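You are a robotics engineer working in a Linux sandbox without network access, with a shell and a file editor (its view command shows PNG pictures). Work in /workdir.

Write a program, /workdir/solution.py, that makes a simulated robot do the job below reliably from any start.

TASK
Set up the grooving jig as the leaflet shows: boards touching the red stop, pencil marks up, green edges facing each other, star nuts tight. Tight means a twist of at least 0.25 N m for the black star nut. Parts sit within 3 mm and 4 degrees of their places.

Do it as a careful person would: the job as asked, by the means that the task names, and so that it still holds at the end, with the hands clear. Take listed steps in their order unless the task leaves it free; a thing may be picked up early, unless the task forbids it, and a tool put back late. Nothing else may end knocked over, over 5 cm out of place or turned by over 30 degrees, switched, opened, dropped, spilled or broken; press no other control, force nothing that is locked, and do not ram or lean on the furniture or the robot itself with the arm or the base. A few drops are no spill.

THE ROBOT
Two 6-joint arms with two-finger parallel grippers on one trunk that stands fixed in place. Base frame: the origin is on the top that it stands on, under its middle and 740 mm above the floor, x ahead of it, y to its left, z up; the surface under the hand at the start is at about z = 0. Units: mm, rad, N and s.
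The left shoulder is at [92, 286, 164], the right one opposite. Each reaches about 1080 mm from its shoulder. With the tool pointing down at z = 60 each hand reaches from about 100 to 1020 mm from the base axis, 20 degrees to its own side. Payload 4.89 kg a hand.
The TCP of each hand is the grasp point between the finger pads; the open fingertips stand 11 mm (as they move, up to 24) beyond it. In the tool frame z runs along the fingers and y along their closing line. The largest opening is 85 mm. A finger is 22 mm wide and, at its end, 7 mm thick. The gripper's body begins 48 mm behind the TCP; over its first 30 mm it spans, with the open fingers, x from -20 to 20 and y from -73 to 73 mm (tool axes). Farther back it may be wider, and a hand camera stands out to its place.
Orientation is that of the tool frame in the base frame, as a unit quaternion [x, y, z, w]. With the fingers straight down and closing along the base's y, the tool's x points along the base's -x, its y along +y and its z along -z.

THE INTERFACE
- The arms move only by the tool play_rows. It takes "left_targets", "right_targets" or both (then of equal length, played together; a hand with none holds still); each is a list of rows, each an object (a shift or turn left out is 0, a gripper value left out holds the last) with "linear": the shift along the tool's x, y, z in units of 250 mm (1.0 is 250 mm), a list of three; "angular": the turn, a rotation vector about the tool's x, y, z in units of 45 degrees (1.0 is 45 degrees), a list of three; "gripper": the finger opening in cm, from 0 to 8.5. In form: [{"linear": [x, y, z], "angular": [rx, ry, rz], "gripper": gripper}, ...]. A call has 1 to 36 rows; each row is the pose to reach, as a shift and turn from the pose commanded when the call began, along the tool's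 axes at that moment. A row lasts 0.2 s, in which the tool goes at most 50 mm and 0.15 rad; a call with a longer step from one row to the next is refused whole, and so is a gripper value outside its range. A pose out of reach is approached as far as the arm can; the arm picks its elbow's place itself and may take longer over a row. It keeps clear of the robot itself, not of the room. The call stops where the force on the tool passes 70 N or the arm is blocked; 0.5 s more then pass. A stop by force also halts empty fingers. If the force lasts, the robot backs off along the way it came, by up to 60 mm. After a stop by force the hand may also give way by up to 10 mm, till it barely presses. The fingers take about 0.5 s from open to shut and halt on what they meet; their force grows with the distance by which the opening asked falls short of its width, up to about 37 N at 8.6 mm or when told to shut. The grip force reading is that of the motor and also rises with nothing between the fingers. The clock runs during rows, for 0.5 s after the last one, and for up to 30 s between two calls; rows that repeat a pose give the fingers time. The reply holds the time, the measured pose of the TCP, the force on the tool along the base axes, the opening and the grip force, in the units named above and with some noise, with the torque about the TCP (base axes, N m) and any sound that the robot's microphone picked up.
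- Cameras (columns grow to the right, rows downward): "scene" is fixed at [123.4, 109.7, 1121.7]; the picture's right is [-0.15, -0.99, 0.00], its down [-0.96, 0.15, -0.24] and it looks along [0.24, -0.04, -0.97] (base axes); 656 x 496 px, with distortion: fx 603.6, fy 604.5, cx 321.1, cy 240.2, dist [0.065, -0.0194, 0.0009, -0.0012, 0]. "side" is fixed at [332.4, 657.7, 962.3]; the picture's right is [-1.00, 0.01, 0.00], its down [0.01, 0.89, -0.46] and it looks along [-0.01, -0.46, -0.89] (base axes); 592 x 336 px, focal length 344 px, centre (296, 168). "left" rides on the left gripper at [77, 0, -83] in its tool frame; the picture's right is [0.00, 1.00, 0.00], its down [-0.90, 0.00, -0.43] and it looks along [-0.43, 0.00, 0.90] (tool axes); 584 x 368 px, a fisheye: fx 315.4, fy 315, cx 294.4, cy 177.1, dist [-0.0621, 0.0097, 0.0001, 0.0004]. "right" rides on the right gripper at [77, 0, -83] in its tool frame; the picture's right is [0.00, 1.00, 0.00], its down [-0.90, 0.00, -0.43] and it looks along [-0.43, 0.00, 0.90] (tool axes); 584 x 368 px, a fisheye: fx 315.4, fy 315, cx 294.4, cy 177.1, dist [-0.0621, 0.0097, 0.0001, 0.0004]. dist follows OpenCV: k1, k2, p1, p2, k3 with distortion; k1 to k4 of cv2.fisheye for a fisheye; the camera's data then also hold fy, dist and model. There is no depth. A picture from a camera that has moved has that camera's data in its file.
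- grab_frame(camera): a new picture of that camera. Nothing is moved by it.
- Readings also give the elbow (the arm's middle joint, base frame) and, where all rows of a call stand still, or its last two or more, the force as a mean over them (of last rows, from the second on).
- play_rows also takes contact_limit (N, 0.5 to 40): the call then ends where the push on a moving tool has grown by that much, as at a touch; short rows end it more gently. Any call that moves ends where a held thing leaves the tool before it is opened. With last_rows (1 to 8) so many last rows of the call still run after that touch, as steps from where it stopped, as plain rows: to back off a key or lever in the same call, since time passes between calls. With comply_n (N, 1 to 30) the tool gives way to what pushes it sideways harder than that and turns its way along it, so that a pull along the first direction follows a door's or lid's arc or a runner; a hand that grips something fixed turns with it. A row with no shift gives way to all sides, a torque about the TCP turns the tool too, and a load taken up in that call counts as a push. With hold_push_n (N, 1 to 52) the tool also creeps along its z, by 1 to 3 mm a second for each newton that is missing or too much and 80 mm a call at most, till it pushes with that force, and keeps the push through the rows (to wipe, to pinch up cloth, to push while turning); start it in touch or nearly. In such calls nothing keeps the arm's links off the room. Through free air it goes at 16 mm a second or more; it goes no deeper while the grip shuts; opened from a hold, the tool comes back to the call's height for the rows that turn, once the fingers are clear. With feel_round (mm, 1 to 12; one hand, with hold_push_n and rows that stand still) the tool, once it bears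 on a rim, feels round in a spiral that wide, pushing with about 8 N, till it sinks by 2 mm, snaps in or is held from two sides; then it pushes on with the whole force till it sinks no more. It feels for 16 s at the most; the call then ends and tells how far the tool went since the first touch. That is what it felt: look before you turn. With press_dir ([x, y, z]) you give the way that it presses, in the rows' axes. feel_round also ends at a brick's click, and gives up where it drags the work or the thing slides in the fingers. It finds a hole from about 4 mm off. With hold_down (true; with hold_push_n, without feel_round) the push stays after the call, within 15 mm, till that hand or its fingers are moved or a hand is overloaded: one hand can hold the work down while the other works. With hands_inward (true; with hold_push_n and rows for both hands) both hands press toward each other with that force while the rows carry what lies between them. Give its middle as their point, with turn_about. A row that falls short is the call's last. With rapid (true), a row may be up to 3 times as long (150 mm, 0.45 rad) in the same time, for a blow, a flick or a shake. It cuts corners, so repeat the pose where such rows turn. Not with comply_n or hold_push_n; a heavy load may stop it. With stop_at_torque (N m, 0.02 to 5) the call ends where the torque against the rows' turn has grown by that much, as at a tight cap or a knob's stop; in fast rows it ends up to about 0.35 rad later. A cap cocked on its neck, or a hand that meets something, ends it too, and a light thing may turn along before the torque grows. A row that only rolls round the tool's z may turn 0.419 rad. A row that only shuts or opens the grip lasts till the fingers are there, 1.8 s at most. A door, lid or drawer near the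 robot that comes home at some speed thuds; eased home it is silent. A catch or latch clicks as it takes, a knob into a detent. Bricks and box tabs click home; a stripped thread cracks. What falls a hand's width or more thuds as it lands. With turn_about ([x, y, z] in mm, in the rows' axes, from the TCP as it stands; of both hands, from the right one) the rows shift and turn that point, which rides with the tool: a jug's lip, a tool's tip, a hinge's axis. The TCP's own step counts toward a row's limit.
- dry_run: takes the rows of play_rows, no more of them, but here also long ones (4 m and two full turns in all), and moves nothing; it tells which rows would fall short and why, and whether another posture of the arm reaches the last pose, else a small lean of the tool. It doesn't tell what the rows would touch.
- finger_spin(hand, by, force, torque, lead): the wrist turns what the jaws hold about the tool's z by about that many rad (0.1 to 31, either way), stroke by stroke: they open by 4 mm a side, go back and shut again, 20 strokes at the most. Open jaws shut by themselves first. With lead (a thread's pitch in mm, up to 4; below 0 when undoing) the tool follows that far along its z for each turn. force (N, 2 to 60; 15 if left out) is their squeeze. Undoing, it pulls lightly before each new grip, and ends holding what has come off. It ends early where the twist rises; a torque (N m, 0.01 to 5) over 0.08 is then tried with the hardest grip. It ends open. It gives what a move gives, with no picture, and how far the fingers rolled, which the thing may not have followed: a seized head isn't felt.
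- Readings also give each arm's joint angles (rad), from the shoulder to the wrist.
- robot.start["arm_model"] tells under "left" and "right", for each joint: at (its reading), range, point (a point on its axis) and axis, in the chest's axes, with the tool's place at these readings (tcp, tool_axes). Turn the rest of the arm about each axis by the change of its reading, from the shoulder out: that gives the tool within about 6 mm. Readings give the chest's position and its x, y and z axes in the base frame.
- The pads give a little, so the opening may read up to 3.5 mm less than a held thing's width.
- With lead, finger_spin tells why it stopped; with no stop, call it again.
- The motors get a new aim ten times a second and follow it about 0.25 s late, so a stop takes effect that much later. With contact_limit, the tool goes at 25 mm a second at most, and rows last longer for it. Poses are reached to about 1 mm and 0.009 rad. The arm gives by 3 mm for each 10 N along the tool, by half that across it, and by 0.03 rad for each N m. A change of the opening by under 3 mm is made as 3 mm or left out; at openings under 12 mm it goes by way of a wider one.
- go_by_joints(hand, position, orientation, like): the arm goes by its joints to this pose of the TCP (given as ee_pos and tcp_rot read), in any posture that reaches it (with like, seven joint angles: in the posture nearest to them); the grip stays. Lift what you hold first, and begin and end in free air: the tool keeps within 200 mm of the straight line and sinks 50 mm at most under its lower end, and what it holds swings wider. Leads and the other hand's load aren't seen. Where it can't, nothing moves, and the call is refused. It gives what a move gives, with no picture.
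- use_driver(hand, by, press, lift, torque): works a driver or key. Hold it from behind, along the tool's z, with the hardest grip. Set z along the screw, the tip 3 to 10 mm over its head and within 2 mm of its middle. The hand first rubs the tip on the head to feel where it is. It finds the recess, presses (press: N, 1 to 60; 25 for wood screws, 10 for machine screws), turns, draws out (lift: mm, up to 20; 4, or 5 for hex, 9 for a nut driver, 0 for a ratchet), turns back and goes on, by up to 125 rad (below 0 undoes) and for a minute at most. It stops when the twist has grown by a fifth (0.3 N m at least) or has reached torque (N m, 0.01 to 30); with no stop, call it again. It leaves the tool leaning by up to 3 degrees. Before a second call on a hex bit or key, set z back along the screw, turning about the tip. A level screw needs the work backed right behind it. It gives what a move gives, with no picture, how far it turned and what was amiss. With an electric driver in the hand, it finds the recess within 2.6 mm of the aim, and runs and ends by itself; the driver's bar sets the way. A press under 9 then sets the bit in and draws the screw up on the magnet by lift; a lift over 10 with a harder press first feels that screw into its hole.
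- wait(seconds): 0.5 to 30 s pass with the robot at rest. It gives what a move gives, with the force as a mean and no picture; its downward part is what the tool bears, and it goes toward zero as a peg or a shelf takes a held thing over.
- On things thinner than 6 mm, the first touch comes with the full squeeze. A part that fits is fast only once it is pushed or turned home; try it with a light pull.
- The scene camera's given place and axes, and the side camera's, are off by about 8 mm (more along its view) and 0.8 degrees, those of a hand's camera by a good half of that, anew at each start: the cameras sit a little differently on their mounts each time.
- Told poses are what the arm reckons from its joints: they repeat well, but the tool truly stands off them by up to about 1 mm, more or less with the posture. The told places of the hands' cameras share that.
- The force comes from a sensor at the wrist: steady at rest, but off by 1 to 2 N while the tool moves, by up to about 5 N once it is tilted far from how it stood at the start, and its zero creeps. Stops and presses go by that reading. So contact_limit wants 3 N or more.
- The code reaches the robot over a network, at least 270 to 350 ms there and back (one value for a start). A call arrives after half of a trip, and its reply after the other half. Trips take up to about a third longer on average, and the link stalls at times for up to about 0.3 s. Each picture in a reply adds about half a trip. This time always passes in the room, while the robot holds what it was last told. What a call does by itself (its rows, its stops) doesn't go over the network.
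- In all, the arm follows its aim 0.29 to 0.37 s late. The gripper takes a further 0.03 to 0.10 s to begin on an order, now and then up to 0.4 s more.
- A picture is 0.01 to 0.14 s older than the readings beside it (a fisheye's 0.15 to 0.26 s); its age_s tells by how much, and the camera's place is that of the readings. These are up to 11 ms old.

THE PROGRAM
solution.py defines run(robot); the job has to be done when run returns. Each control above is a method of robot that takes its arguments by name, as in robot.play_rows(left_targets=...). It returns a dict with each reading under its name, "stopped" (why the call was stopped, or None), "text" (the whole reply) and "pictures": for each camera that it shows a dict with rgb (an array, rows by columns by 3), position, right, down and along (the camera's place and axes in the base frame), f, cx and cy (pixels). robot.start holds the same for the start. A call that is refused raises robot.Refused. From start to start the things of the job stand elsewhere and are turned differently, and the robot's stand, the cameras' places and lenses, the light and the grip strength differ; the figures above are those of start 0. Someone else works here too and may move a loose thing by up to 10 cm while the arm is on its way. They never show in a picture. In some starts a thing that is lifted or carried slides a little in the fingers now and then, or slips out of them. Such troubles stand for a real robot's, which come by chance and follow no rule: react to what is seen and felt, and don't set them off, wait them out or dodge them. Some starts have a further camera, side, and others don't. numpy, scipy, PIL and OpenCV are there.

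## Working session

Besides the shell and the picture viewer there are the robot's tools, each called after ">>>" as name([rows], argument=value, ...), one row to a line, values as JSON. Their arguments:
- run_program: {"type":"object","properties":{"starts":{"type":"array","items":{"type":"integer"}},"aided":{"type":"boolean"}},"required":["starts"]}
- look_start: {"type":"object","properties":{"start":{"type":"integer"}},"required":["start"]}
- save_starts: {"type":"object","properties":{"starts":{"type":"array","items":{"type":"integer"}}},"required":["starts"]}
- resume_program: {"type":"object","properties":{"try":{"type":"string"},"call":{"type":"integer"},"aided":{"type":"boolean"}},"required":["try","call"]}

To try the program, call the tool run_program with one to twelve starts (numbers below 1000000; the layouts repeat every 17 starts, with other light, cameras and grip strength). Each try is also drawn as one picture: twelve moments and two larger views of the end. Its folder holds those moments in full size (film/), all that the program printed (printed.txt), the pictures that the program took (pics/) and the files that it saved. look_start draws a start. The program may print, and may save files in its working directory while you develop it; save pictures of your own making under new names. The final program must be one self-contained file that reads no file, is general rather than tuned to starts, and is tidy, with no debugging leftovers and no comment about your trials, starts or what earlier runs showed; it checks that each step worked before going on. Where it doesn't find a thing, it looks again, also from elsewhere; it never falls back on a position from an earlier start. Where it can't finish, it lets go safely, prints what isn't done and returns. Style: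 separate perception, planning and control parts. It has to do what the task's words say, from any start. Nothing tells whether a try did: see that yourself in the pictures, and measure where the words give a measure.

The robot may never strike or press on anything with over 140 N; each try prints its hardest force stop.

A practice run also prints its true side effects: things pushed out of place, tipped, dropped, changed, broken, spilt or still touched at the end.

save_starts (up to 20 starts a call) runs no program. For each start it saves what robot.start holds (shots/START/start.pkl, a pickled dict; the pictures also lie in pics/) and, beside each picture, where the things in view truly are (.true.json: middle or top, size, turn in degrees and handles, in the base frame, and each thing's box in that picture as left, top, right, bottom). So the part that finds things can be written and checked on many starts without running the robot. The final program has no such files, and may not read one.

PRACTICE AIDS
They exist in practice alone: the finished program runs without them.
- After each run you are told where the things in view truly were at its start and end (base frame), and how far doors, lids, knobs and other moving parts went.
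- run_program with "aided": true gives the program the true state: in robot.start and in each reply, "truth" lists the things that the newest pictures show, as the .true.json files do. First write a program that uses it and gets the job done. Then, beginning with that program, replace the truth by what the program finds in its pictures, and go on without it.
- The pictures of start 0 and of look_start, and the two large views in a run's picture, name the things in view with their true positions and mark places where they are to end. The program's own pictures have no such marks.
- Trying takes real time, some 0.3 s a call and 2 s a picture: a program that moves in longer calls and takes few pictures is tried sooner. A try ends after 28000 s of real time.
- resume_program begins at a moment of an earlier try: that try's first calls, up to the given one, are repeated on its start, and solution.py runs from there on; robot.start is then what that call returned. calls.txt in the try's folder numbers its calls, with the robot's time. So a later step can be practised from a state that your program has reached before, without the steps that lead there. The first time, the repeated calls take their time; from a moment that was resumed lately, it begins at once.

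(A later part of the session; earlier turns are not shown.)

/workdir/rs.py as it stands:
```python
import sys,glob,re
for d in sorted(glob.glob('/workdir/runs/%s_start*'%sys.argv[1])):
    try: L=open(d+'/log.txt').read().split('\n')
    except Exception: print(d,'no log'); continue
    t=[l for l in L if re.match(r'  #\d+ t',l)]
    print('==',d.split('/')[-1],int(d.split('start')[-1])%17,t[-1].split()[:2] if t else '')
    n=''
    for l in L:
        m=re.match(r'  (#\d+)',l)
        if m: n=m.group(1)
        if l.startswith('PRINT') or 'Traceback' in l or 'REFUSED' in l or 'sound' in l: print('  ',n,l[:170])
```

>>> run_program(starts=[89,90,96,99,102,110,111], aided=true)

```text
start 89: the program ran to its end; ended at 1633 s after 646 calls; force stops 0; side effects: none; picture: runs/021_start89/film.png
truly, at the start (base frame, mm): penciled maple board middle [262.0, 113.0, 8.0], turned 9.0 degrees; walnut fence strip middle [379.0, 354.0, 8.0], turned 1.0 degrees; green-edged guide rail middle [309.0, -453.0, 6.0], turned -74.0 degrees; penciled maple board middle [329.0, 218.0, 8.0], turned -4.0 degrees; walnut fence strip middle [352.0, -359.0, 8.0], turned -8.0 degrees; green-edged guide rail middle [308.0, -576.0, 6.0], turned 109.0 degrees; wide washer middle [524.0, -84.0, 18.0], turned -90.0 degrees; wide washer middle [524.0, -128.0, 18.0], turned -90.0 degrees; wide washer middle [525.0, -172.0, 18.0], turned -90.0 degrees; wide washer middle [525.0, -216.0, 18.0], turned -90.0 degrees; black star nut middle [542.0, 90.0, 13.0], turned -6.0 degrees; black star nut middle [527.0, -276.0, 22.0], turned -8.0 degrees; black star nut middle [468.0, 95.0, 13.0], turned -108.0 degrees; black star nut middle [526.0, -411.0, 13.0], turned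 -15.0 degrees; grooving jig leaflet middle [681.0, -100.0, 133.0], turned -90.0 degrees; hardware board middle [525.0, -150.0, 9.0], turned -90.0 degrees
truly, at the end (base frame, mm): penciled maple board middle [304.0, -120.0, 26.0], turned -90.0 degrees; walnut fence strip middle [402.0, -120.0, 26.0], turned 90.0 degrees; green-edged guide rail middle [330.0, -58.0, 40.0], turned 90.0 degrees; penciled maple board middle [356.0, -120.0, 26.0], turned -90.0 degrees; walnut fence strip middle [258.0, -120.0, 26.0], turned -90.0 degrees; green-edged guide rail middle [330.0, -182.0, 40.0], turned -90.0 degrees; wide washer middle [259.0, -58.0, 47.0], turned -23.0 degrees; wide washer middle [401.0, -58.0, 47.0], turned -100.0 degrees; wide washer middle [-2.0, -107.0, 1.0], turned -176.0 degrees; wide washer middle [451.0, -224.0, 1.0], turned -27.0 degrees; black star nut middle [542.0, 90.0, 13.0], turned -6.0 degrees; black star nut middle [527.0, -276.0, 22.0], turned -8.0 degrees; black star nut middle [468.0, 95.0, 13.0], turned -108.0 degrees; black star nut middle [526.0, -411.0, 13.0], turned -15.0 degrees; pointed walnut brace middle [283.0, 727.0, 15.0], turned 0.0 degrees; pointed walnut brace middle [283.0, 760.0, 15.0], turned 0.0 degrees

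start 90: the program ran to its end; ended at 2006 s after 648 calls; force stops 0; side effects: none; picture: runs/021_start90/film.png
truly, at the start (base frame, mm): penciled maple board middle [280.0, 132.0, 8.0], turned -5.0 degrees; walnut fence strip middle [416.0, 362.0, 8.0], turned 0.0 degrees; green-edged guide rail middle [351.0, -429.0, 6.0], turned 92.0 degrees; penciled maple board middle [400.0, 216.0, 8.0], turned 0.0 degrees; walnut fence strip middle [335.0, -356.0, 8.0], turned 1.0 degrees; green-edged guide rail middle [340.0, -493.0, 6.0], turned 90.0 degrees; wide washer middle [495.0, -54.0, 18.0], turned -90.0 degrees; wide washer middle [495.0, -98.0, 18.0], turned -90.0 degrees; wide washer middle [495.0, -142.0, 18.0], turned -90.0 degrees; wide washer middle [495.0, -186.0, 18.0], turned -90.0 degrees; black star nut middle [510.0, 58.0, 22.0], turned 1.0 degrees; black star nut middle [542.0, -105.0, 13.0], turned 171.0 degrees; black star nut middle [519.0, -421.0, 13.0], turned 63.0 degrees; black star nut middle [202.0, -440.0, 13.0], turned 89.0 degrees; grooving jig leaflet middle [679.0, -120.0, 133.0], turned -90.0 degrees; hardware board middle [495.0, -120.0, 9.0], turned -90.0 degrees
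truly, at the end (base frame, mm): penciled maple board middle [304.0, -120.0, 26.0], turned -90.0 degrees; walnut fence strip middle [401.0, -120.0, 26.0], turned -90.0 degrees; green-edged guide rail middle [331.0, -57.0, 40.0], turned 90.0 degrees; penciled maple board middle [356.0, -120.0, 26.0], turned -90.0 degrees; walnut fence strip middle [259.0, -120.0, 26.0], turned 90.0 degrees; green-edged guide rail middle [329.0, -182.0, 40.0], turned -90.0 degrees; wide washer middle [259.0, -58.0, 47.0], turned -68.0 degrees; wide washer middle [401.0, -57.0, 47.0], turned -82.0 degrees; wide washer middle [401.0, -182.0, 47.0], turned -22.0 degrees; wide washer middle [258.0, -183.0, 47.0], turned -157.0 degrees; black star nut middle [259.0, -57.0, 60.0], turned -98.0 degrees; black star nut middle [401.0, -57.0, 60.0], turned 20.0 degrees; black star nut middle [259.0, -182.0, 60.0], turned -1.0 degrees; black star nut middle [401.0, -183.0, 60.0], turned -155.0 degrees; pointed walnut brace middle [283.0, 727.0, 15.0], turned 0.0 degrees; pointed walnut brace middle [283.0, 760.0, 15.0], turned 0.0 degrees

start 96: the program ran to its end; ended at 2365 s after 940 calls; force stops 0; side effects: none; picture: runs/021_start96/film.png
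truly, at the start (base frame, mm): penciled maple board middle [406.0, 347.0, 8.0], turned 0.0 degrees; walnut fence strip middle [198.0, 596.0, 8.0], turned -4.0 degrees; green-edged guide rail middle [353.0, -226.0, 6.0], turned 84.0 degrees; penciled maple board middle [314.0, 433.0, 8.0], turned 6.0 degrees; walnut fence strip middle [296.0, -150.0, 8.0], turned 2.0 degrees; green-edged guide rail middle [313.0, -337.0, 6.0], turned -89.0 degrees; wide washer middle [508.0, 156.0, 18.0], turned -92.0 degrees; wide washer middle [507.0, 112.0, 18.0], turned -92.0 degrees; wide washer middle [505.0, 68.0, 18.0], turned -92.0 degrees; wide washer middle [503.0, 24.0, 18.0], turned -92.0 degrees; black star nut middle [513.0, 268.0, 22.0], turned -92.0 degrees; black star nut middle [510.0, 204.0, 22.0], turned -92.0 degrees; black star nut middle [501.0, -24.0, 22.0], turned -92.0 degrees; black star nut middle [508.0, -167.0, 13.0], turned -10.0 degrees; hardware board middle [506.0, 90.0, 9.0], turned -92.0 degrees; grooving jig leaflet middle [663.0, -54.0, 133.0], turned -91.0 degrees
truly, at the end (base frame, mm): penciled maple board middle [304.0, 80.0, 26.0], turned -90.0 degrees; walnut fence strip middle [401.0, 80.0, 26.0], turned -90.0 degrees; green-edged guide rail middle [330.0, 142.0, 40.0], turned 90.0 degrees; penciled maple board middle [356.0, 80.0, 26.0], turned -90.0 degrees; walnut fence strip middle [259.0, 80.0, 26.0], turned 90.0 degrees; green-edged guide rail middle [330.0, 17.0, 40.0], turned -90.0 degrees; wide washer middle [259.0, 143.0, 47.0], turned -46.0 degrees; wide washer middle [459.0, 173.0, 1.0], turned -101.0 degrees; wide washer middle [401.0, 143.0, 47.0], turned -158.0 degrees; wide washer middle [259.0, 18.0, 47.0],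 turned -63.0 degrees; black star nut middle [512.0, 279.0, 22.0], turned -92.0 degrees; black star nut middle [510.0, 215.0, 22.0], turned -92.0 degrees; black star nut middle [501.0, -13.0, 22.0], turned -92.0 degrees; black star nut middle [508.0, -167.0, 13.0], turned -10.0 degrees; pointed walnut brace middle [387.0, 927.0, 15.0], turned 0.0 degrees

start 99: the program ran to its end; ended at 2351 s after 765 calls; force stops 0; side effects: none; picture: runs/021_start99/film.png
truly, at the start (base frame, mm): penciled maple board middle [299.0, 386.0, 8.0], turned -1.0 degrees; walnut fence strip middle [330.0, 602.0, 8.0], turned -41.0 degrees; green-edged guide rail middle [378.0, -199.0, 6.0], turned 94.0 degrees; penciled maple board middle [325.0, 469.0, 8.0], turned 0.0 degrees; walnut fence strip middle [280.0, -106.0, 8.0], turned 3.0 degrees; green-edged guide rail middle [99.0, -266.0, 6.0], turned 27.0 degrees; wide washer middle [444.0, 199.0, 18.0], turned -90.0 degrees; wide washer middle [444.0, 155.0, 18.0], turned -90.0 degrees; wide washer middle [444.0, 111.0, 18.0], turned -90.0 degrees; wide washer middle [444.0, 67.0, 18.0], turned -90.0 degrees; black star nut middle [499.0, 176.0, 13.0], turned 91.0 degrees; black star nut middle [444.0, 247.0, 22.0], turned -90.0 degrees; black star nut middle [519.0, -152.0, 13.0], turned 154.0 degrees; black star nut middle [362.0, -288.0, 13.0], turned 149.0 degrees; grooving jig leaflet middle [629.0, 130.0, 133.0], turned -90.0 degrees; hardware board middle [444.0, 133.0, 9.0], turned -90.0 degrees
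truly, at the end (base frame, mm): penciled maple board middle [306.0, 130.0, 26.0], turned -90.0 degrees; walnut fence strip middle [351.0, 130.0, 26.0], turned -90.0 degrees; green-edged guide rail middle [279.0, 193.0, 40.0], turned 90.0 degrees; penciled maple board middle [254.0, 130.0, 26.0], turned -90.0 degrees; walnut fence strip middle [209.0, 130.0, 26.0], turned 90.0 degrees; green-edged guide rail middle [279.0, 67.0, 40.0], turned -90.0 degrees; wide washer middle [208.0, 193.0, 47.0], turned -112.0 degrees; wide washer middle [351.0, 68.0, 47.0], turned -5.0 degrees; wide washer middle [351.0, 192.0, 47.0], turned -66.0 degrees; black star nut middle [351.0, 192.0, 60.0], turned -32.0 degrees; black star nut middle [209.0, 192.0, 60.0], turned 115.0 degrees; black star nut middle [209.0, 67.0, 60.0], turned -49.0 degrees; black star nut middle [351.0, 67.0, 60.0], turned -7.0 degrees

start 102: the program ran to its end; ended at 2667 s after 862 calls; force stops 0; side effects: none; picture: runs/021_start102/film.png
truly, at the start (base frame, mm): penciled maple board middle [349.0, 324.0, 8.0], turned 0.0 degrees; walnut fence strip middle [348.0, 533.0, 8.0], turned -5.0 degrees; green-edged guide rail middle [292.0, -215.0, 6.0], turned 85.0 degrees; penciled maple board middle [363.0, 416.0, 8.0], turned -2.0 degrees; walnut fence strip middle [297.0, -145.0, 8.0], turned 2.0 degrees; green-edged guide rail middle [268.0, -301.0, 6.0], turned -84.0 degrees; wide washer middle [495.0, 146.0, 18.0], turned -90.0 degrees; wide washer middle [495.0, 102.0, 18.0], turned -90.0 degrees; wide washer middle [495.0, 58.0, 18.0], turned -90.0 degrees; wide washer middle [495.0, 14.0, 18.0], turned -90.0 degrees; black star nut middle [495.0, 258.0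, 22.0], turned -90.0 degrees; black star nut middle [544.0, 157.0, 13.0], turned -175.0 degrees; black star nut middle [226.0, -359.0, 13.0], turned 172.0 degrees; black star nut middle [462.0, -241.0, 13.0], turned 145.0 degrees; grooving jig leaflet middle [679.0, 80.0, 133.0], turned -90.0 degrees; hardware board middle [495.0, 80.0, 9.0], turned -90.0 degrees
truly, at the end (base frame, mm): penciled maple board middle [304.0, 80.0, 26.0], turned -90.0 degrees; walnut fence strip middle [402.0, 80.0, 26.0], turned -90.0 degrees; green-edged guide rail middle [331.0, 142.0, 40.0], turned 90.0 degrees; penciled maple board middle [356.0, 80.0, 26.0], turned -90.0 degrees; walnut fence strip middle [259.0, 80.0, 26.0], turned 90.0 degrees; green-edged guide rail middle [330.0, 17.0, 40.0], turned -90.0 degrees; wide washer middle [402.0, 18.0, 47.0], turned 4.0 degrees; wide washer middle [259.0, 18.0, 47.0], turned -108.0 degrees; black star nut middle [259.0, 142.0, 60.0], turned -165.0 degrees; black star nut middle [401.0, 142.0, 60.0], turned -74.0 degrees; black star nut middle [401.0, 17.0, 60.0], turned -64.0 degrees; black star nut middle [259.0, 17.0, 60.0], turned 73.0 degrees; pointed walnut brace middle [283.0, 927.0, 15.0], turned 0.0 degrees

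start 110: the program ran to its end; ended at 2111 s after 700 calls; force stops 0; side effects: none; picture: runs/021_start110/film.png
truly, at the start (base frame, mm): penciled maple board middle [272.0, 179.0, 8.0], turned 4.0 degrees; walnut fence strip middle [374.0, 404.0, 8.0], turned -26.0 degrees; green-edged guide rail middle [266.0, -370.0, 6.0], turned 88.0 degrees; penciled maple board middle [311.0, 261.0, 8.0], turned 1.0 degrees; walnut fence strip middle [134.0, -286.0, 8.0], turned 170.0 degrees; green-edged guide rail middle [281.0, -439.0, 6.0], turned 85.0 degrees; wide washer middle [434.0, -17.0, 18.0], turned -90.0 degrees; wide washer middle [434.0, -61.0, 18.0], turned -90.0 degrees; wide washer middle [435.0, -105.0, 18.0], turned -90.0 degrees; wide washer middle [435.0, -149.0, 18.0], turned -90.0 degrees; black star nut middle [404.0, 94.0, 21.0], turned 30.0 degrees; black star nut middle [369.0, -280.0, 15.0], turned -15.0 degrees; black star nut middle [474.0, -223.0, 15.0], turned 126.0 degrees; black star nut middle [427.0, -361.0, 13.0], turned -41.0 degrees; grooving jig leaflet middle [627.0, -136.0, 133.0], turned -89.0 degrees; hardware board middle [434.0, -83.0, 9.0], turned -90.0 degrees
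truly, at the end (base frame, mm): penciled maple board middle [253.0, -70.0, 26.0], turned -90.0 degrees; walnut fence strip middle [209.0, -70.0, 26.0], turned -90.0 degrees; green-edged guide rail middle [280.0, -8.0, 40.0], turned 90.0 degrees; penciled maple board middle [306.0, -70.0, 26.0], turned -90.0 degrees; walnut fence strip middle [351.0, -70.0, 26.0], turned -90.0 degrees; green-edged guide rail middle [280.0, -132.0, 40.0], turned -90.0 degrees; wide washer middle [208.0, -8.0, 47.0], turned -116.0 degrees; wide washer middle [351.0, -8.0, 47.0], turned -96.0 degrees; wide washer middle [351.0, -133.0, 47.0], turned -22.0 degrees; wide washer middle [209.0, -133.0, 47.0], turned -116.0 degrees; black star nut middle [209.0, -8.0, 60.0], turned -172.0 degrees; black star nut middle [351.0, -8.0, 60.0], turned 144.0 degrees; black star nut middle [351.0, -133.0, 60.0], turned 87.0 degrees; black star nut middle [209.0, -133.0, 60.0], turned -152.0 degrees

start 111: the program ran to its end; ended at 2073 s after 653 calls; force stops 0; side effects: none; picture: runs/021_start111/film.png
truly, at the start (base frame, mm): penciled maple board middle [260.0, 242.0, 8.0], turned -1.0 degrees; walnut fence strip middle [286.0, 492.0, 8.0], turned 5.0 degrees; green-edged guide rail middle [250.0, -351.0, 6.0], turned 95.0 degrees; penciled maple board middle [309.0, 358.0, 8.0], turned -1.0 degrees; walnut fence strip middle [158.0, -237.0, 8.0], turned -10.0 degrees; green-edged guide rail middle [321.0, -438.0, 6.0], turned 82.0 degrees; wide washer middle [395.0, 46.0, 18.0], turned -90.0 degrees; wide washer middle [395.0, 2.0, 18.0], turned -90.0 degrees; wide washer middle [395.0, -42.0, 18.0], turned -90.0 degrees; wide washer middle [395.0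, -86.0, 18.0], turned -90.0 degrees; black star nut middle [358.0, 172.0, 13.0], turned 13.0 degrees; black star nut middle [395.0, 94.0, 22.0], turned -90.0 degrees; black star nut middle [400.0, -308.0, 13.0], turned -10.0 degrees; black star nut middle [432.0, -140.0, 15.0], turned 57.0 degrees; grooving jig leaflet middle [570.0, -33.0, 133.0], turned -92.0 degrees; hardware board middle [395.0, -20.0, 9.0], turned -90.0 degrees
truly, at the end (base frame, mm): penciled maple board middle [204.0, -20.0, 26.0], turned -90.0 degrees; walnut fence strip middle [159.0, -19.0, 26.0], turned 90.0 degrees; green-edged guide rail middle [230.0, -82.0, 40.0], turned -90.0 degrees; penciled maple board middle [257.0, -20.0, 26.0], turned -90.0 degrees; walnut fence strip middle [301.0, -20.0, 26.0], turned -90.0 degrees; green-edged guide rail middle [230.0, 43.0, 40.0], turned 90.0 degrees; wide washer middle [159.0, 43.0, 47.0], turned -34.0 degrees; wide washer middle [301.0, 42.0, 47.0], turned -108.0 degrees; wide washer middle [301.0, -82.0, 47.0], turned -104.0 degrees; wide washer middle [158.0, -83.0, 47.0], turned 172.0 degrees; black star nut middle [301.0, 42.0, 60.0], turned -60.0 degrees; black star nut middle [159.0, 42.0, 60.0], turned 145.0 degrees; black star nut middle [159.0, -83.0, 60.0], turned -159.0 degrees; black star nut middle [301.0, -83.0, 60.0], turned -7.0 degrees; pointed walnut brace middle [287.0, 827.0, 15.0], turned 0.0 degrees; pointed walnut brace middle [287.0, 860.0, 15.0], turned 0.0 degrees
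```

```bash
cd /workdir && python3 rs.py 021 | cut -c1-130; grep -h "leant" runs/021*/log.txt | head
```

```text
== 021_start102 0 ['#862', 't2667.0']
   #73 PRINT board 2: INJECTED drop
   #172 PRINT fence strip 1: INJECTED drop
   #311 PRINT washer 1: INJECTED drop
   #343 PRINT washer 1: INJECTED drop
   #376 PRINT washer 1: the fingers did not get hold of the washer
   #409 PRINT washer 1: the fingers did not get hold of the washer
   #441 PRINT washer 1: INJECTED drop
   #475 PRINT washer 1: the fingers did not get hold of the washer
   #646 PRINT star nut 2: INJECTED drop
   #676 PRINT star nut 2: INJECTED drop
   #862 PRINT The jig is set up.
   #862 PRINT cpu 298 s, 313 MB
== 021_start110 8 ['#700', 't2110.7']
   #130 PRINT fence strip 1: INJECTED drop
   #466 PRINT star nut 1: INJECTED drop
   #501 PRINT star nut 1: INJECTED drop
   #532 PRINT star nut 1: the star nut has slipped
   #700 PRINT The jig is set up.
   #700 PRINT cpu 148 s, 305 MB
== 021_start111 9 ['#653', 't2072.5']
   #136 PRINT fence strip 1: INJECTED drop
   #241 PRINT guide rail 1: INJECTED drop
   #442 PRINT star nut 1: INJECTED drop
   #527 PRINT star nut 3: the star nut is not where it was
   #560 PRINT star nut 3: INJECTED drop
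   #653 PRINT The jig is set up.
   #653 PRINT cpu 183 s, 322 MB
== 021_start89 4 ['#646', 't1632.5']
   #48 PRINT board 1: the fingers did not get hold of the board
   #73 PRINT board 1: the fingers did not get hold of the board
   #99 PRINT board 1: INJECTED drop
   #235 PRINT fence strip 2: INJECTED drop
   #298 PRINT guide rail 1: INJECTED drop
   #441 PRINT washer 3: INJECTED drop
   #472 PRINT washer 3: INJECTED drop
   #496 PRINT washer 3: the washer is not where it was
   #530 PRINT washer 3: stopped in row 20 (right hand): the held thing left the tool; the commanded pose is now the measured one
   #555 PRINT washer 3: the washer is not where it was
   #576 PRINT washer 3: there is no free way for the arm
   #596 PRINT washer 3: there is no free way for the arm
   #625 PRINT washer 3: the fingers did not get hold of the washer
   #646 PRINT washer 3: there is no free way for the arm
   #646 PRINT Not done: washer 3, washer 4, star nut 1, star nut 2, star nut 3, star nut 4, the last check
   #646 PRINT cpu 422 s, 309 MB
== 021_start90 5 ['#648', 't2005.5']
   #75 PRINT board 2: INJECTED drop
   #186 PRINT fence strip 1: INJECTED drop
   #464 PRINT star nut 1: INJECTED drop
   #579 PRINT star nut 4: INJECTED drop
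   #648 PRINT The jig is set up.
   #648 PRINT cpu 138 s, 310 MB
== 021_start96 11 ['#940', 't2365.2']
   #53 PRINT board 1: INJECTED drop
   #204 PRINT fence strip 2: INJECTED drop
   #289 PRINT guide rail 1: INJECTED drop
   #375 PRINT washer 1: INJECTED drop
   #412 PRINT washer 1: stopped in row 1 (left hand): the held thing left the tool; the commanded pose is now the measured one
   #445 PRINT washer 1: the fingers did not get hold of the washer
   #474 PRINT washer 1: stopped in row 5 (left hand): the held thing left the tool; the commanded pose is now the measured one
   #507 PRINT washer 1: the fingers did not get hold of the washer
   #544 PRINT washer 1: stopped in row 3 (left hand): the held thing left the tool; the commanded pose is now the measured one
   #660 PRINT washer 4: stopped in row 3 (left hand): the held thing left the tool; the commanded pose is now the measured one
   #696 PRINT washer 4: INJECTED drop
   #729 PRINT washer 4: the fingers did not get hold of the washer
   #767 PRINT washer 4: stopped in row 5 (left hand): the held thing left the tool; the commanded pose is now the measured one
   #809 PRINT washer 4: the fingers did not get hold of the washer
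   #842 PRINT washer 4: the fingers did not get hold of the washer
   #872 PRINT washer 4: the washer is not where it was
   #905 PRINT washer 4: the fingers did not get hold of the washer
   #938 PRINT washer 4: the fingers did not get hold of the washer
   #940 PRINT Not done: washer 4, star nut 1, star nut 2, star nut 3, star nut 4, the last check
   #940 PRINT cpu 414 s, 310 MB
== 021_start99 14 ['#765', 't2350.9']
   #52 PRINT board 1: INJECTED drop
   #218 PRINT fence strip 2: INJECTED drop
   #283 PRINT guide rail 1: INJECTED drop
   #343 PRINT guide rail 2: the guide rail has slipped
   #409 PRINT washer 1: INJECTED drop
   #474 PRINT washer 2: INJECTED drop
   #588 PRINT star nut 1: INJECTED drop
   #649 PRINT star nut 2: INJECTED drop
   #765 PRINT Not done: board 1 with its pencil marks up
   #765 PRINT cpu 268 s, 310 MB
      TEXT the left upper arm leant on something, up to 5 N
```

```bash
cd /workdir && ls && wc -l src/*.py && cat build.sh
```

```text
__pycache__
build.sh
calcache.pkl
cam.py
data.py
dbg.py
dd.py
dry_pts.pkl
ed.py
exp1.py
exp2.py
exp3.py
exp_dry.py
exp_w.py
exp_w2.py
expf.py
inj.py
lg.py
lib0.py
mkcache.py
mont.py
nutfits.pkl
pics
res.py
rs.py
runs
sh.py
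shots
solution.py
src
src_ctx2
src_ctx5
start0
t_c2.py
t_cal.py
t_cover.py
t_dry.py
t_dry2.py
t_fail.py
t_flat.py
t_flat2.py
t_geo.py
t_held.py
t_insp.py
t_mem.py
t_noway.py
t_nut.py
t_nutdim.py
t_plan.py
t_plan2.py
t_self.py
t_spot.py
t_wall.py
t_wash.py
t_x.py
tr.py
truth.py
v
why.py
   188 src/a_head.py
   556 src/b_percep.py
   269 src/b_q_round.py
   618 src/c_plan.py
   116 src/d_control.py
   586 src/e_job.py
  2333 total
#!/bin/bash
# usage: build.sh [experiment file]
cd /workdir; cat src/[a-e]_*.py $1 > solution.py; python3 -m py_compile solution.py
```

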